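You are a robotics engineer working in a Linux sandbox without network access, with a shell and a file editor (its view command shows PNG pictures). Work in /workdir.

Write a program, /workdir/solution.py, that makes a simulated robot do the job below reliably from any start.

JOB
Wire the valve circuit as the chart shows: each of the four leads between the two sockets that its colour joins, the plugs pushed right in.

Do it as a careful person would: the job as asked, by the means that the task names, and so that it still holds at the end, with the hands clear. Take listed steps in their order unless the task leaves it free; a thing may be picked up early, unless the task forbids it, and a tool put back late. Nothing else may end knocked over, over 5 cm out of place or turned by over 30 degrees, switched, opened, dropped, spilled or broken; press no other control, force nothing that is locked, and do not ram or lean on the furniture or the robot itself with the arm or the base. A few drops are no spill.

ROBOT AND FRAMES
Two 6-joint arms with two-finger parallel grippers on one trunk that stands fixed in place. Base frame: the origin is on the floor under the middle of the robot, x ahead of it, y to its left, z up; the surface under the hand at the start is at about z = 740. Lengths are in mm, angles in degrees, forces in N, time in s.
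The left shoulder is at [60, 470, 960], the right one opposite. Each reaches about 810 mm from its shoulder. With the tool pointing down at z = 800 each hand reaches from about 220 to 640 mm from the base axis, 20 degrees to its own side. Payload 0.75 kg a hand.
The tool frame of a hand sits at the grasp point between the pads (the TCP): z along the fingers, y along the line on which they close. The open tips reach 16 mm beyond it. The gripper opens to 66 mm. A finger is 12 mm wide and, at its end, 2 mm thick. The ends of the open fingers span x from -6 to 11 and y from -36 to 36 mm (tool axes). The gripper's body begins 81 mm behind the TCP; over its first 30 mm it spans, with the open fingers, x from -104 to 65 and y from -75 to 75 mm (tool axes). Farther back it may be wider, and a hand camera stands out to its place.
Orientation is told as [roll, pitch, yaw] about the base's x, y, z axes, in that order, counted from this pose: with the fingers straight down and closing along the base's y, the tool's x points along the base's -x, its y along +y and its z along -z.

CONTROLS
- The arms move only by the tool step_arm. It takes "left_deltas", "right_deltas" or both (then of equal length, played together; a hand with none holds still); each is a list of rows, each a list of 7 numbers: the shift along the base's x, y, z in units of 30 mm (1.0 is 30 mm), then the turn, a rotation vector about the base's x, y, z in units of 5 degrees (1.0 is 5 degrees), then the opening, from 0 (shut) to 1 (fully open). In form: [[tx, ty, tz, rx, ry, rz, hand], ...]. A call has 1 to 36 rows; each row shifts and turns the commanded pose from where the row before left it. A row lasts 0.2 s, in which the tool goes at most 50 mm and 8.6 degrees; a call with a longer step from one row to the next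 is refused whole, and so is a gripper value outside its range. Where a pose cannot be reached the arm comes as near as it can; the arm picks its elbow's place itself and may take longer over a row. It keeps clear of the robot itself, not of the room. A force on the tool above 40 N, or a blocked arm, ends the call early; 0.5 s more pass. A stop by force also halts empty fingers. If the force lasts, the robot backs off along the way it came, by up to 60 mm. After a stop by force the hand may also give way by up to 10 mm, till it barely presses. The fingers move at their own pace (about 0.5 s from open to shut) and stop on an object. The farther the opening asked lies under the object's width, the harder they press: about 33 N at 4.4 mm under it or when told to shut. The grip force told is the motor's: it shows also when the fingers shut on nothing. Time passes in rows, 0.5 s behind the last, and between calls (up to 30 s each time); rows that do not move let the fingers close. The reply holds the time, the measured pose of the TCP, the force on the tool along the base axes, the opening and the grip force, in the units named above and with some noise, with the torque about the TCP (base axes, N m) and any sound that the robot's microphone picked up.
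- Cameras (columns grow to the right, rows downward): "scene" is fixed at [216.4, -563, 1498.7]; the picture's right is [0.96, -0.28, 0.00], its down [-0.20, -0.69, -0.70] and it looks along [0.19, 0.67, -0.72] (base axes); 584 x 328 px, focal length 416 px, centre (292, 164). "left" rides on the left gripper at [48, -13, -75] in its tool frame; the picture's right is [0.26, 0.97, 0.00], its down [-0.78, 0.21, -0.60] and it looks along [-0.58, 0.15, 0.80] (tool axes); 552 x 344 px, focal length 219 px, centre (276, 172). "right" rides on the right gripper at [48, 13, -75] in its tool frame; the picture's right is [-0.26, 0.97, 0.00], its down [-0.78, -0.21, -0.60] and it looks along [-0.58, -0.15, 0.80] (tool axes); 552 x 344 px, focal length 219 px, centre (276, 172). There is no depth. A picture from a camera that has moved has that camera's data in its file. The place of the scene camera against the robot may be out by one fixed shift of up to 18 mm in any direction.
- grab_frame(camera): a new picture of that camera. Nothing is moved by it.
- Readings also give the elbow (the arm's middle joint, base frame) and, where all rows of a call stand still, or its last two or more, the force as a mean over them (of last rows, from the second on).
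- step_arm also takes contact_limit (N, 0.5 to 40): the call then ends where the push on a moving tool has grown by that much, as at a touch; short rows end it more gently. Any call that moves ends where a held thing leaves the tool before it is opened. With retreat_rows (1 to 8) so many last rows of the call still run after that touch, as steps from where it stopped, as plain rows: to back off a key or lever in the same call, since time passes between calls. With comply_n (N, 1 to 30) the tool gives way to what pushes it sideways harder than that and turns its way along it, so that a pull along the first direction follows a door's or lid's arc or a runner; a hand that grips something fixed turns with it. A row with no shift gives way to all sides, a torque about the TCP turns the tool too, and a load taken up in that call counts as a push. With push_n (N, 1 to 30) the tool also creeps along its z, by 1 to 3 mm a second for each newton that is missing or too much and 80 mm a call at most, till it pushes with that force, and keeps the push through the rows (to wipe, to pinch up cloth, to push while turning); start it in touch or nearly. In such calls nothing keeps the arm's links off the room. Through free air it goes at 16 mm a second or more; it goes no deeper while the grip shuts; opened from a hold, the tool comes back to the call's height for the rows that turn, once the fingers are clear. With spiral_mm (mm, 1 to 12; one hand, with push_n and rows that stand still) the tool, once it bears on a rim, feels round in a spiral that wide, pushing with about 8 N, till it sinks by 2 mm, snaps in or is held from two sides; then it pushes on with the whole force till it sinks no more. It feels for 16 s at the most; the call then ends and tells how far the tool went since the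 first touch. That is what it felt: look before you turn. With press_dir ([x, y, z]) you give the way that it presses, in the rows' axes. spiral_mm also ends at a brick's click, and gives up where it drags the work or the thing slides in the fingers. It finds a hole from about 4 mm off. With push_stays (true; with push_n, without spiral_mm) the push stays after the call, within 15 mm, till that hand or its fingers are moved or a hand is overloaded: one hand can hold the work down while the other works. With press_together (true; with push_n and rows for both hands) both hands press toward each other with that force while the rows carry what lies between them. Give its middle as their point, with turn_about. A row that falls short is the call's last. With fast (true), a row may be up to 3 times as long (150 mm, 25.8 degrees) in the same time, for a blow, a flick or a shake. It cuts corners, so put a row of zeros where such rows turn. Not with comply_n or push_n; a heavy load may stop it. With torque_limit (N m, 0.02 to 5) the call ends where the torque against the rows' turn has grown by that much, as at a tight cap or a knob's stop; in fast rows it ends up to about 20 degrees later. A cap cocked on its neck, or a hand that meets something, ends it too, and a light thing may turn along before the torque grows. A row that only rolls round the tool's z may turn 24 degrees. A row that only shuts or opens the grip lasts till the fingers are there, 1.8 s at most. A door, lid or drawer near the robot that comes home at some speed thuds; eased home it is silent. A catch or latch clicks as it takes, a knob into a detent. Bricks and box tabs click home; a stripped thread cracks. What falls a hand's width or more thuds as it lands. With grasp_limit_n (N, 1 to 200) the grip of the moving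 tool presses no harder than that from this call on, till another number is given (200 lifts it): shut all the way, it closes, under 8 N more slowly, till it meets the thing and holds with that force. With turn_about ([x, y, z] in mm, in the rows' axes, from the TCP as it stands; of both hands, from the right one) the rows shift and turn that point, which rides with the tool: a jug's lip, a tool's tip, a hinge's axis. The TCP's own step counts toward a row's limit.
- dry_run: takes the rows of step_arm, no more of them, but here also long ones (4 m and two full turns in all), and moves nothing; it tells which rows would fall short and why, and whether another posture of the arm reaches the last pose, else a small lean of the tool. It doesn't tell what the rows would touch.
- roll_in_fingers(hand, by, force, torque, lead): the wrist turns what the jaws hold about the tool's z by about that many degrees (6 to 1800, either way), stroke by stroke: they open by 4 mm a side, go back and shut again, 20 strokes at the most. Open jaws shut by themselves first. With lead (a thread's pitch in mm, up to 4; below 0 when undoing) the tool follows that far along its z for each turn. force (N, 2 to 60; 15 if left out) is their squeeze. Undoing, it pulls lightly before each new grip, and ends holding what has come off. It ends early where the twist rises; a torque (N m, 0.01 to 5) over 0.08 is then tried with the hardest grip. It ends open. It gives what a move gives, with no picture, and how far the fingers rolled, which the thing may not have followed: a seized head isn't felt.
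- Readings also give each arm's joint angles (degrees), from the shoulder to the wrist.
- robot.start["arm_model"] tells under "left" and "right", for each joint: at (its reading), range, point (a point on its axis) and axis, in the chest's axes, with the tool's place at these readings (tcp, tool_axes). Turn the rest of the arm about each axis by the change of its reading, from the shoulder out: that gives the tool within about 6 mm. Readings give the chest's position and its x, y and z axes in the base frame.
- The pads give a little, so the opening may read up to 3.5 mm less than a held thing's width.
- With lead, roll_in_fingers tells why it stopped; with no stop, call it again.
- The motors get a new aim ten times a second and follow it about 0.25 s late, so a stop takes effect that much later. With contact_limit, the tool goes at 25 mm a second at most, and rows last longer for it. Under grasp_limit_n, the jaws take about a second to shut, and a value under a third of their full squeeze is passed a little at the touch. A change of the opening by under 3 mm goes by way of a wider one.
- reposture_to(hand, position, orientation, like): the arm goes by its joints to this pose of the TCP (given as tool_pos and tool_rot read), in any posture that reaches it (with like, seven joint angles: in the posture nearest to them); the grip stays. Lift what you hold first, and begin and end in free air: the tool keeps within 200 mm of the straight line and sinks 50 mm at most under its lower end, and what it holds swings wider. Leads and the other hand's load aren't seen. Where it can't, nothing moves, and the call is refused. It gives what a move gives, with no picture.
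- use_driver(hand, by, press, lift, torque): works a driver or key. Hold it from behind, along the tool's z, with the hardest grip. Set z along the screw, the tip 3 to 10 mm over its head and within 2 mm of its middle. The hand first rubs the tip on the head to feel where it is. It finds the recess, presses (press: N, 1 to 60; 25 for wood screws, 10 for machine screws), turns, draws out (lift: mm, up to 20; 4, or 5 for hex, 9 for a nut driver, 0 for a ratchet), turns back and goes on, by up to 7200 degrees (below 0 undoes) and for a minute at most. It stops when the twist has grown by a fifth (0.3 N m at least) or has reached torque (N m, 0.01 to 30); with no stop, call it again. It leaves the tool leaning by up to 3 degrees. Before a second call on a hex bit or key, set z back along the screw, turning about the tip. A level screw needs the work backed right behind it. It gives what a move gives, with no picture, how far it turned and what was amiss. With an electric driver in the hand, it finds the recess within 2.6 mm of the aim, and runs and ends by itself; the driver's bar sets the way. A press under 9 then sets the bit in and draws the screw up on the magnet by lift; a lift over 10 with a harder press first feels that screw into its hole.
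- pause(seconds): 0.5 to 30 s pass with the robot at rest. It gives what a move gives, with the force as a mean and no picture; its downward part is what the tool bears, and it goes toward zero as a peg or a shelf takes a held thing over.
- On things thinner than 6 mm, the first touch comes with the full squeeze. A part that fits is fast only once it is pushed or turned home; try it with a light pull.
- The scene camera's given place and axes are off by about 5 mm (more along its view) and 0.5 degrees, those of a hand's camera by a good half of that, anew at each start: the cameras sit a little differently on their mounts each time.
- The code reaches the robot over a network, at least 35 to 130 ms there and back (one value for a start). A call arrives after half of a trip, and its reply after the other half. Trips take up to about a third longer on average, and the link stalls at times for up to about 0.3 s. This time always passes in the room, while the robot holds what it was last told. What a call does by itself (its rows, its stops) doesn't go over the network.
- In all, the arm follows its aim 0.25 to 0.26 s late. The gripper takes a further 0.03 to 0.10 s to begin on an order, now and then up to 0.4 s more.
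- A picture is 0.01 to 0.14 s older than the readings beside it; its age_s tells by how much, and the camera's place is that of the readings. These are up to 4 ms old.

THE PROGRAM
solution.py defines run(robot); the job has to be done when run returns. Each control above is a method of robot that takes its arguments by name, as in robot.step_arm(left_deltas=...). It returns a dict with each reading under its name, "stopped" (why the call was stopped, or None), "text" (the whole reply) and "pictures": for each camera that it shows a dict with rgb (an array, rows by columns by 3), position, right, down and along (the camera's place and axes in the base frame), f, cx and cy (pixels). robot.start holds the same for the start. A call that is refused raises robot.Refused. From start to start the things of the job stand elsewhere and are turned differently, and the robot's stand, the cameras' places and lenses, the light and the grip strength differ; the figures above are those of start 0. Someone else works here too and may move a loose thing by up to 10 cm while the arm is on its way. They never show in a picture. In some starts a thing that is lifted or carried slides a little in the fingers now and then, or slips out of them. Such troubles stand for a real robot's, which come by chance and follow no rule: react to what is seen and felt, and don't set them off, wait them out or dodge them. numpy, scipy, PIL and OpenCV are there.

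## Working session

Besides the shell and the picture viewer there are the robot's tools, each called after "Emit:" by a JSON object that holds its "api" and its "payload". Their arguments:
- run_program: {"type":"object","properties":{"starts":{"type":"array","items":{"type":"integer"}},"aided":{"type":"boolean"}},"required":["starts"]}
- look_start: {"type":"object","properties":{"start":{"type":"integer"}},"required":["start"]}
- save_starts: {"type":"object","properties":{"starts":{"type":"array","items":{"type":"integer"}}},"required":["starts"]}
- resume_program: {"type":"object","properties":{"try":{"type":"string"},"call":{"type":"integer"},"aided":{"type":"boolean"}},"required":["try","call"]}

Start 0 reads:
time_s: 0.0
left_tool_pos: [322.4, 146.0, 1014.9]
left_tool_rot: [1.0, 0.8, -0.2]
left_wrist_force: [-0.5, 0.2, -0.7]
left_torque: [-0.02, -0.05, 0.0]
left_opening: 66.1
left_grip_force: 0.0
left_joint angles: [51.0, 12.4, 0.0, 82.6, 0.0, 86.4, 50.8]
left_elbow: [137.9, 375.2, 1240.9]
right_tool_pos: [339.2, -95.7, 1005.6]
right_tool_rot: [-1.0, 0.7, 0.4]
right_wrist_force: [-0.6, 0.0, -0.3]
right_torque: [-0.02, 0.01, 0.02]
right_opening: 66.0
right_grip_force: 0.0
right_joint angles: [53.3, 22.9, 0.0, 68.6, 0.0, 89.7, 52.8]
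right_elbow: [161.9, -331.2, 1214.7]
chest position: [-0.1, -0.1, 959.9]
chest axes: [[1.0, 0.0, 0.0], [0.0, 1.0, 0.0], [0.0, 0.0, 1.0]]
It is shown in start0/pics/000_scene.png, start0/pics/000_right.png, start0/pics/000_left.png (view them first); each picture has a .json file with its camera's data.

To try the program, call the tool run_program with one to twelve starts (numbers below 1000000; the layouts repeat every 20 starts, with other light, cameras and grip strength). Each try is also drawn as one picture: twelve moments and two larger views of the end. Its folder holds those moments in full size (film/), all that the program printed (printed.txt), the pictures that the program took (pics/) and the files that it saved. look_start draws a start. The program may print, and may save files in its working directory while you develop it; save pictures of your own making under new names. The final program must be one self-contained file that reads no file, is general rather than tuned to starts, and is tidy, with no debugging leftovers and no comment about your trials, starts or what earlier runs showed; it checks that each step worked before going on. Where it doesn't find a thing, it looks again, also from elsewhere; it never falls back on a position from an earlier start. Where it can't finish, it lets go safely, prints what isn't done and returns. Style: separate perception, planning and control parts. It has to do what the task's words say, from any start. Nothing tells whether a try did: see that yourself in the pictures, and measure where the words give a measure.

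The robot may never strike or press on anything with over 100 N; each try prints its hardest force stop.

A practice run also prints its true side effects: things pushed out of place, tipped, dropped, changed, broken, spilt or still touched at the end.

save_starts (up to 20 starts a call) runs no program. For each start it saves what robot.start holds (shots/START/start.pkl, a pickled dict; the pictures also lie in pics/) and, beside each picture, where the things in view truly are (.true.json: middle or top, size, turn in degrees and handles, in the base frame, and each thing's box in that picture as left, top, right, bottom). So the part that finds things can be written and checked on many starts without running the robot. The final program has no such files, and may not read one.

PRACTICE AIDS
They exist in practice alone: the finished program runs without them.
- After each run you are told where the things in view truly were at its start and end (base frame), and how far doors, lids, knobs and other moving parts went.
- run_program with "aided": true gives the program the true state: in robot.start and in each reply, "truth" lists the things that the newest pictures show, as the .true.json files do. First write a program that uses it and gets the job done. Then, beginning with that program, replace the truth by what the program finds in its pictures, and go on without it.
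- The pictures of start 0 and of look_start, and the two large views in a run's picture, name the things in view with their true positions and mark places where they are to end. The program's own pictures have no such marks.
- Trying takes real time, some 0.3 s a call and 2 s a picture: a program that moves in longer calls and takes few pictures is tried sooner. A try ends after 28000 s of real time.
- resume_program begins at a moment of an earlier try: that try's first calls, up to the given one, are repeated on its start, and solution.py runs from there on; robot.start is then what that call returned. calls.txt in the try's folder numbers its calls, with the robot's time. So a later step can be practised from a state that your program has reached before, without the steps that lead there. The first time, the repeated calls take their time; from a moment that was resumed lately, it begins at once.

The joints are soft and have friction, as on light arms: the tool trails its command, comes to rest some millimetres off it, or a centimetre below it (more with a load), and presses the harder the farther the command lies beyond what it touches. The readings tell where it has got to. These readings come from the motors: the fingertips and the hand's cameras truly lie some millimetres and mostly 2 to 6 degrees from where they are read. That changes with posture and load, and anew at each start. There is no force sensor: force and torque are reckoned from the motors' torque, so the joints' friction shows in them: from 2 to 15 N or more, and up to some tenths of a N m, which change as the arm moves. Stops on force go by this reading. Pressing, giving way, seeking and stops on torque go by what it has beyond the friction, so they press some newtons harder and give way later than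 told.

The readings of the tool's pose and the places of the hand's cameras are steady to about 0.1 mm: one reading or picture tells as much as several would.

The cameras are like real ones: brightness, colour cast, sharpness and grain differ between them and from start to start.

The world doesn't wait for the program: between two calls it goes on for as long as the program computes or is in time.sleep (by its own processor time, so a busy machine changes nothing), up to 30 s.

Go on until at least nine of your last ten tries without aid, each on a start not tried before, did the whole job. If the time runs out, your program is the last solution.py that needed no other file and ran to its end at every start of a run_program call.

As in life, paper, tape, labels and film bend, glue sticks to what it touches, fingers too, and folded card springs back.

```bash
cd /workdir; ls -laR . | head -50; for f in start0/pics/*.json; do echo $f; cat $f; echo; done; nproc; free -g; python3 -c "import cv2, scipy, numpy; print(cv2.__version__, scipy.__version__, numpy.__version__)"
```

```text
.:
total 16
drwxr-xr-x  4 agent agent 4096 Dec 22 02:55 .
drwxr-xr-x 22 root  root  4096 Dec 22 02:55 ..
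drwxr-xr-x  2 agent agent 4096 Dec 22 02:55 pics
drwxr-xr-x  3 agent agent 4096 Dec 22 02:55 start0

./pics:
total 8
drwxr-xr-x 2 agent agent 4096 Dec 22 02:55 .
drwxr-xr-x 4 agent agent 4096 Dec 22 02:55 ..

./start0:
total 12
drwxr-xr-x 3 agent agent 4096 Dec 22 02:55 .
drwxr-xr-x 4 agent agent 4096 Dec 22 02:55 ..
drwxr-xr-x 2 agent agent 4096 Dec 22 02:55 pics

./start0/pics:
total 792
drwxr-xr-x 2 agent agent   4096 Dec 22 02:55 .
drwxr-xr-x 3 agent agent   4096 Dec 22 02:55 ..
-rw-r--r-- 1 agent agent    196 Jan  1  1970 000_left.json
-rw-r--r-- 1 agent agent 258625 Jan  1  1970 000_left.png
-rw-r--r-- 1 agent agent    197 Jan  1  1970 000_right.json
-rw-r--r-- 1 agent agent 239939 Jan  1  1970 000_right.png
-rw-r--r-- 1 agent agent    197 Jan  1  1970 000_scene.json
-rw-r--r-- 1 agent agent 286172 Jan  1  1970 000_scene.png
start0/pics/000_left.json
{"position": [274.9, 132.2, 1090.0], "right": [-0.2517, 0.9676, 0.0204], "down": [0.7847, 0.1917, 0.5895], "along": [0.5665, 0.1644, -0.8075], "f": 219.1, "cx": 276.0, "cy": 172.0, "age_s": 0.035}
start0/pics/000_right.json
{"position": [292.8, -81.0, 1080.7], "right": [0.2503, 0.968, -0.0192], "down": [0.7842, -0.1911, 0.5904], "along": [0.5678, -0.1629, -0.8069], "f": 219.1, "cx": 276.0, "cy": 172.0, "age_s": 0.031}
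start0/pics/000_scene.json
{"position": [216.4, -563.0, 1498.7], "right": [0.9604, -0.2787, 0.0], "down": [-0.1995, -0.6875, -0.6982], "along": [0.1946, 0.6705, -0.7159], "f": 415.5, "cx": 292.0, "cy": 164.0, "age_s": 0.019}
2
               total        used        free      shared  buff/cache   available
Mem:               3           0           3           0           0           3
Swap:              0           0           0
4.12.0 1.16.1 2.3.5
```

View /workdir/start0/pics/000_scene.png

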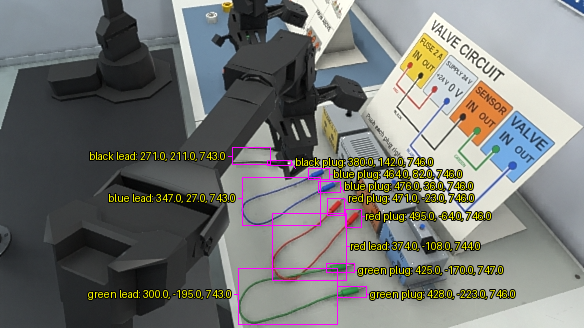

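View /workdir/start0/pics/000_right.png

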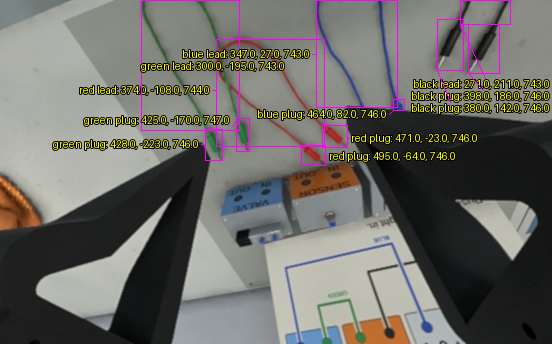

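View /workdir/start0/pics/000_left.png

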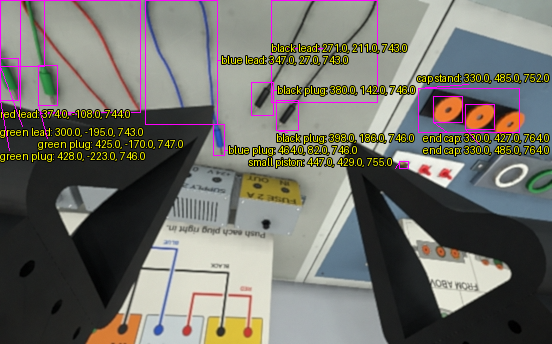

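Emit:
{"api": "save_starts", "payload": {"starts": [0,1,2,3,4,5,6,7,8,9,10,11,12,13,14,15,16,17,18,19]}}

```text
shots/0: start.pkl, pics/000_scene.true.json, pics/000_right.true.json, pics/000_left.true.json
shots/1: start.pkl, pics/000_scene.true.json, pics/000_right.true.json, pics/000_left.true.json
shots/2: start.pkl, pics/000_scene.true.json, pics/000_right.true.json, pics/000_left.true.json
shots/3: start.pkl, pics/000_scene.true.json, pics/000_right.true.json, pics/000_left.true.json
shots/4: start.pkl, pics/000_scene.true.json, pics/000_right.true.json, pics/000_left.true.json
shots/5: start.pkl, pics/000_scene.true.json, pics/000_right.true.json, pics/000_left.true.json
shots/6: start.pkl, pics/000_scene.true.json, pics/000_right.true.json, pics/000_left.true.json
shots/7: start.pkl, pics/000_scene.true.json, pics/000_right.true.json, pics/000_left.true.json
shots/8: start.pkl, pics/000_scene.true.json, pics/000_right.true.json, pics/000_left.true.json
shots/9: start.pkl, pics/000_scene.true.json, pics/000_right.true.json, pics/000_left.true.json
shots/10: start.pkl, pics/000_scene.true.json, pics/000_right.true.json, pics/000_left.true.json
shots/11: start.pkl, pics/000_scene.true.json, pics/000_right.true.json, pics/000_left.true.json
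shots/12: start.pkl, pics/000_scene.true.json, pics/000_right.true.json, pics/000_left.true.json
shots/13: start.pkl, pics/000_scene.true.json, pics/000_right.true.json, pics/000_left.true.json
shots/14: start.pkl, pics/000_scene.true.json, pics/000_right.true.json, pics/000_left.true.json
shots/15: start.pkl, pics/000_scene.true.json, pics/000_right.true.json, pics/000_left.true.json
shots/16: start.pkl, pics/000_scene.true.json, pics/000_right.true.json, pics/000_left.true.json
shots/17: start.pkl, pics/000_scene.true.json, pics/000_right.true.json, pics/000_left.true.json
shots/18: start.pkl, pics/000_scene.true.json, pics/000_right.true.json, pics/000_left.true.json
shots/19: start.pkl, pics/000_scene.true.json, pics/000_right.true.json, pics/000_left.true.json
```

```bash
cd /workdir; ls -la shots/0 shots/0/pics; cat shots/0/pics/000_scene.true.json; echo; cat shots/0/pics/000_left.true.json; echo; python3 -c "
import pickle
d=pickle.load(open('shots/0/start.pkl','rb'))
for k,v in d.items():
    if k=='pictures':
        for c,p in v.items():
            print(c,{kk:(vv.shape if hasattr(vv,'shape') and kk=='rgb' else vv) for kk,vv in p.items()})
    else: print(k,repr(v))
"
```

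```text
shots/0:
total 1692
drwxr-xr-x  3 agent agent    4096 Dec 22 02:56 .
drwxr-xr-x 22 agent agent    4096 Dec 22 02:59 ..
drwxr-xr-x  2 agent agent    4096 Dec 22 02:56 pics
-rw-r--r--  1 agent agent 1718593 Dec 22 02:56 start.pkl

shots/0/pics:
total 784
drwxr-xr-x 2 agent agent   4096 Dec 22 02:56 .
drwxr-xr-x 3 agent agent   4096 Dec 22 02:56 ..
-rw-r--r-- 1 agent agent    196 Jan  1  1970 000_left.json
-rw-r--r-- 1 agent agent 249135 Jan  1  1970 000_left.png
-rw-r--r-- 1 agent agent   2772 Jan  1  1970 000_left.true.json
-rw-r--r-- 1 agent agent    197 Jan  1  1970 000_right.json
-rw-r--r-- 1 agent agent 234078 Jan  1  1970 000_right.png
-rw-r--r-- 1 agent agent   2724 Jan  1  1970 000_right.true.json
-rw-r--r-- 1 agent agent    197 Jan  1  1970 000_scene.json
-rw-r--r-- 1 agent agent 280135 Jan  1  1970 000_scene.png
-rw-r--r-- 1 agent agent   2737 Jan  1  1970 000_scene.true.json
{"time_s": 0.0, "things": [{"name": "red lead", "centre": [374.0, -108.0, 744.0], "corners": [[472.0, -79.0, 746.0], [448.0, -38.0, 746.0], [298.0, -126.0, 748.0], [316.0, -166.0, 745.0]], "top_z": 748.0, "box": [272, 213, 346, 280]}, {"name": "red plug", "centre": [471.0, -23.0, 746.0], "size": [13.0, 13.0, 59.0], "yaw": -56.0, "tilt": 90, "foot_top_z": [740.0, 753.0], "box": [327, 198, 344, 215]}, {"name": "red plug", "centre": [495.0, -64.0, 746.0], "size": [13.0, 13.0, 59.0], "yaw": -57.0, "tilt": 90, "foot_top_z": [739.0, 754.0], "box": [345, 209, 361, 227]}, {"name": "black lead", "centre": [271.0, 211.0, 743.0], "corners": [[372.0, 196.0, 746.0], [213.0, 259.0, 742.0], [191.0, 213.0, 742.0], [355.0, 152.0, 746.0]], "top_z": 746.0, "box": [232, 147, 270, 164]}, {"name": "black plug", "centre": [398.0, 186.0, 746.0], "size": [13.0, 13.0, 59.0], "yaw": -112.0, "tilt": 90, "foot_top_z":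 [740.0, 753.0]}, {"name": "black plug", "centre": [380.0, 142.0, 746.0], "size": [13.0, 13.0, 59.0], "yaw": -112.0, "tilt": 90, "foot_top_z": [740.0, 753.0], "box": [267, 160, 291, 165]}, {"name": "green lead", "centre": [300.0, -195.0, 743.0], "corners": [[401.0, -223.0, 746.0], [398.0, -168.0, 748.0], [231.0, -170.0, 742.0], [226.0, -225.0, 742.0]], "top_z": 748.0, "box": [238, 268, 337, 324]}, {"name": "green plug", "centre": [425.0, -170.0, 747.0], "size": [13.0, 13.0, 59.0], "yaw": -95.0, "tilt": 88, "foot_top_z": [739.0, 755.0], "box": [326, 263, 354, 272]}, {"name": "green plug", "centre": [428.0, -223.0, 746.0], "size": [13.0, 13.0, 59.0], "yaw": -90.0, "tilt": 90, "foot_top_z": [740.0, 753.0], "box": [337, 286, 366, 297]}, {"name": "blue lead", "centre": [347.0, 27.0, 743.0], "corners": [[449.0, 29.0, 746.0], [437.0, 75.0, 746.0], [271.0, 38.0, 742.0], [286.0, -19.0, 742.0]], "top_z": 746.0, "box": [242, 177, 320, 225]}, {"name": "blue plug", "centre": [464.0, 82.0, 746.0], "size": [13.0, 13.0, 59.0], "yaw": -76.0, "tilt": 90, "foot_top_z": [740.0, 753.0], "box": [308, 168, 329, 179]}, {"name": "blue plug", "centre": [476.0, 36.0, 746.0], "size": [13.0, 13.0, 59.0], "yaw": -76.0, "tilt": 90, "foot_top_z": [740.0, 753.0], "box": [318, 181, 340, 192]}, {"name": "end cap", "centre": [330.0, 427.0, 764.0], "size": [40.0, 40.0, 8.0], "yaw": -20.0, "tilt": 0, "foot_top_z": [760.0, 768.0]}, {"name": "small piston", "centre": [447.0, 429.0, 755.0], "size": [16.0, 16.0, 22.0], "yaw": -90.0, "tilt": 0, "foot_top_z": [744.0, 766.0]}, {"name": "end cap", "centre": [330.0, 485.0, 764.0], "size": [40.0, 40.0, 8.0], "yaw": -55.0, "tilt": 0, "foot_top_z": [760.0, 768.0]}, {"name": "cap stand", "centre": [330.0, 485.0, 752.0], "size": [160.0, 44.0, 24.0], "yaw": -90.0, "tilt":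 0, "foot_top_z": [740.0, 764.0]}]}
{"time_s": 0.0, "things": [{"name": "red lead", "centre": [374.0, -108.0, 744.0], "corners": [[472.0, -79.0, 746.0], [448.0, -38.0, 746.0], [298.0, -126.0, 748.0], [316.0, -166.0, 745.0]], "top_z": 748.0, "box": [20, 0, 140, 112]}, {"name": "red plug", "centre": [471.0, -23.0, 746.0], "size": [13.0, 13.0, 59.0], "yaw": -56.0, "tilt": 90, "foot_top_z": [740.0, 753.0]}, {"name": "red plug", "centre": [495.0, -64.0, 746.0], "size": [13.0, 13.0, 59.0], "yaw": -57.0, "tilt": 90, "foot_top_z": [739.0, 754.0]}, {"name": "black lead", "centre": [271.0, 211.0, 743.0], "corners": [[372.0, 196.0, 746.0], [213.0, 259.0, 742.0], [191.0, 213.0, 742.0], [355.0, 152.0, 746.0]], "top_z": 746.0, "box": [271, 0, 377, 102]}, {"name": "black plug", "centre": [398.0, 186.0, 746.0], "size": [13.0, 13.0, 59.0], "yaw": -112.0, "tilt": 90, "foot_top_z": [740.0, 753.0], "box": [276, 100, 298, 130]}, {"name": "black plug", "centre": [380.0, 142.0, 746.0], "size": [13.0, 13.0, 59.0], "yaw": -112.0, "tilt": 90, "foot_top_z": [740.0, 753.0], "box": [251, 82, 273, 115]}, {"name": "green lead", "centre": [300.0, -195.0, 743.0], "corners": [[401.0, -223.0, 746.0], [398.0, -168.0, 748.0], [231.0, -170.0, 742.0], [226.0, -225.0, 742.0]], "top_z": 748.0, "box": [0, 0, 44, 66]}, {"name": "green plug", "centre": [425.0, -170.0, 747.0], "size": [13.0, 13.0, 59.0], "yaw": -95.0, "tilt": 88, "foot_top_z": [739.0, 755.0], "box": [38, 65, 57, 105]}, {"name": "green plug", "centre": [428.0, -223.0, 746.0], "size": [13.0, 13.0, 59.0], "yaw": -90.0, "tilt": 90, "foot_top_z": [740.0, 753.0], "box": [0, 58, 18, 100]}, {"name": "blue lead", "centre": [347.0, 27.0, 743.0], "corners": [[449.0, 29.0, 746.0], [437.0, 75.0, 746.0], [271.0, 38.0, 742.0], [286.0, -19.0, 742.0]], "top_z": 746.0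, "box": [145, 0, 217, 124]}, {"name": "blue plug", "centre": [464.0, 82.0, 746.0], "size": [13.0, 13.0, 59.0], "yaw": -76.0, "tilt": 90, "foot_top_z": [740.0, 753.0], "box": [213, 124, 224, 155]}, {"name": "blue plug", "centre": [476.0, 36.0, 746.0], "size": [13.0, 13.0, 59.0], "yaw": -76.0, "tilt": 90, "foot_top_z": [740.0, 753.0]}, {"name": "end cap", "centre": [330.0, 427.0, 764.0], "size": [40.0, 40.0, 8.0], "yaw": -20.0, "tilt": 0, "foot_top_z": [760.0, 768.0], "box": [433, 96, 462, 122]}, {"name": "small piston", "centre": [447.0, 429.0, 755.0], "size": [16.0, 16.0, 22.0], "yaw": -90.0, "tilt": 0, "foot_top_z": [744.0, 766.0], "box": [399, 161, 408, 168]}, {"name": "end cap", "centre": [330.0, 485.0, 764.0], "size": [40.0, 40.0, 8.0], "yaw": -55.0, "tilt": 0, "foot_top_z": [760.0, 768.0], "box": [465, 104, 494, 129]}, {"name": "cap stand", "centre": [330.0, 485.0, 752.0], "size": [160.0, 44.0, 24.0], "yaw": -90.0, "tilt": 0, "foot_top_z": [740.0, 764.0], "box": [418, 88, 519, 132]}]}
stopped None
text 'time_s: 0.0\nleft_tool_pos: [322.4, 146.0, 1014.9]\nleft_tool_rot: [1.0, 0.8, -0.2]\nleft_wrist_force: [-0.5, 0.2, -0.7]\nleft_torque: [-0.02, -0.05, 0.0]\nleft_opening: 66.1\nleft_grip_force: 0.0\nleft_joint angles: [51.0, 12.4, 0.0, 82.6, 0.0, 86.4, 50.8]\nleft_elbow: [137.9, 375.2, 1240.9]\nright_tool_pos: [339.2, -95.7, 1005.6]\nright_tool_rot: [-1.0, 0.7, 0.4]\nright_wrist_force: [-0.6, 0.0, -0.3]\nright_torque: [-0.02, 0.01, 0.02]\nright_opening: 66.0\nright_grip_force: 0.0\nright_joint angles: [53.3, 22.9, 0.0, 68.6, 0.0, 89.7, 52.8]\nright_elbow: [161.9, -331.2, 1214.7]\nchest position: [-0.1, -0.1, 959.9]\nchest axes: [[1.0, 0.0, 0.0], [0.0, 1.0, 0.0], [0.0, 0.0, 1.0]]'
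time_s 0.0
left_tool_pos [322.4, 146.0, 1014.9]
left_tool_rot [1.0, 0.8, -0.2]
left_wrist_force [-0.5, 0.2, -0.7]
left_torque [-0.02, -0.05, 0.0]
left_opening 66.1
left_grip_force 0.0
left_joint angles [51.0, 12.4, 0.0, 82.6, 0.0, 86.4, 50.8]
left_elbow [137.9, 375.2, 1240.9]
right_tool_pos [339.2, -95.7, 1005.6]
right_tool_rot [-1.0, 0.7, 0.4]
right_wrist_force [-0.6, 0.0, -0.3]
right_torque [-0.02, 0.01, 0.02]
right_opening 66.0
right_grip_force 0.0
right_joint angles [53.3, 22.9, 0.0, 68.6, 0.0, 89.7, 52.8]
right_elbow [161.9, -331.2, 1214.7]
chest position [-0.1, -0.1, 959.9]
chest axes [[1.0, 0.0, 0.0], [0.0, 1.0, 0.0], [0.0, 0.0, 1.0]]
scene {'position': array([ 216.4, -563. , 1498.7]), 'right': array([ 0.9604, -0.2787,  0.    ]), 'down': array([-0.1995, -0.6875, -0.6982]), 'along': array([ 0.1946,  0.6705, -0.7159]), 'f': 415.5, 'cx': 292.0, 'cy': 164.0, 'age_s': 0.019, 'rgb': (328, 584, 3)}
right {'position': array([ 292.8,  -81. , 1080.7]), 'right': array([ 0.2503,  0.968 , -0.0192]), 'down': array([ 0.7842, -0.1911,  0.5904]), 'along': array([ 0.5678, -0.1629, -0.8069]), 'f': 219.1, 'cx': 276.0, 'cy': 172.0, 'age_s': 0.031, 'rgb': (344, 552, 3)}
left {'position': array([ 274.9,  132.2, 1090. ]), 'right': array([-0.2517,  0.9676,  0.0204]), 'down': array([0.7847, 0.1917, 0.5895]), 'along': array([ 0.5665,  0.1644, -0.8075]), 'f': 219.1, 'cx': 276.0, 'cy': 172.0, 'age_s': 0.035, 'rgb': (344, 552, 3)}
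arm_model {'left': {'at': [51.0, 12.36, 0.01, 82.56, 0.03, 86.36, 50.77], 'range': [[-175.0, 175.0], [-104.0, 70.0], [0.0, 0.0], [2.0, 178.0], [-175.0, 175.0], [-105.0, 126.0], [-175.0, 175.0]], 'point': [[60.0, 470.0, -48.0], [60.0, 470.0, 0.0], [60.0, 470.0, 0.0], [137.0, 374.9, 280.3], [262.4, 220.0, 263.1], [325.1, 142.6, 254.6], [323.6, 144.4, 149.8]], 'axis': [[0.0, 0.0, -1.0], [0.7772, 0.6293, 0.0], [0.0, 0.0, 0.0], [0.7772, 0.6293, 0.0], [-0.627, 0.7743, 0.0858], [0.7771, 0.6293, -0.0005], [0.0145, -0.0171, 0.9998]], 'slides': [False, False, False, False, False, False, False], 'tcp': [322.3, 146.0, 54.9], 'tool_axes': [[-0.9999, 0.0031, 0.0137], [0.0034, 0.9998, 0.017], [-0.0137, 0.0171, -0.9998]]}, 'right': {'at': [53.28, 22.89, 0.0, 68.62, 0.02, 89.72, 52.85], 'range': [[-175.0, 175.0], [-104.0, 70.0], [0.0, 0.0], [2.0, 178.0], [-175.0, 175.0], [-105.0, 126.0], [-175.0, 175.0]], 'point': [[60.0, -470.0, -48.1], [60.0, -470.0, 0.0], [60.0, -470.0, 0.0], [162.6, -332.5, 253.2], [282.1, -172.2, 247.9], [341.9, -92.1, 245.3], [340.5, -93.9, 140.6]], 'axis': [[0.0, 0.0, 1.0], [-0.8016, 0.5979, 0.0], [0.0, 0.0, 0.0], [-0.8016, 0.5979, 0.0], [0.5977, 0.8013, -0.0264], [-0.8016, 0.5979, 0.0004], [-0.0132, -0.017, -0.9998]], 'slides': [False, False, False, False, False, False, False], 'tcp': [339.3, -95.5, 45.6], 'tool_axes': [[-0.9999, -0.0067, 0.0126], [-0.0069, 0.9998, -0.017], [-0.0124, -0.017, -0.9998]]}}
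```

```bash
cd /workdir; mkdir -p view; cat > montage.py <<'E'
import sys, cv2, numpy as np
def montage(files, out, cols=2, scale=1.5, labels=None):
    ims=[]
    for i,f in enumerate(files):
        im=cv2.imread(f) if isinstance(f,str) else f
        im=cv2.resize(im,None,fx=scale,fy=scale,interpolation=cv2.INTER_CUBIC)
        if labels: cv2.putText(im,str(labels[i]),(5,20),0,0.7,(0,255,255),2)
        ims.append(im)
    h=max(i.shape[0] for i in ims); w=max(i.shape[1] for i in ims)
    rows=(len(ims)+cols-1)//cols
    M=np.zeros((rows*h,cols*w,3),np.uint8)
    for i,im in enumerate(ims):
        M[(i//cols)*h:(i//cols)*h+im.shape[0],(i%cols)*w:(i%cols)*w+im.shape[1]]=im
    cv2.imwrite(out,M)
E
python3 -c "
from montage import *
for k in range(4):
    r=range(k*6,min(20,k*6+6))
    montage([f'shots/{s}/pics/000_scene.png' for s in r],f'view/sc{k}.png',2,1.5,list(r))
"
```

```text
(no output)
```

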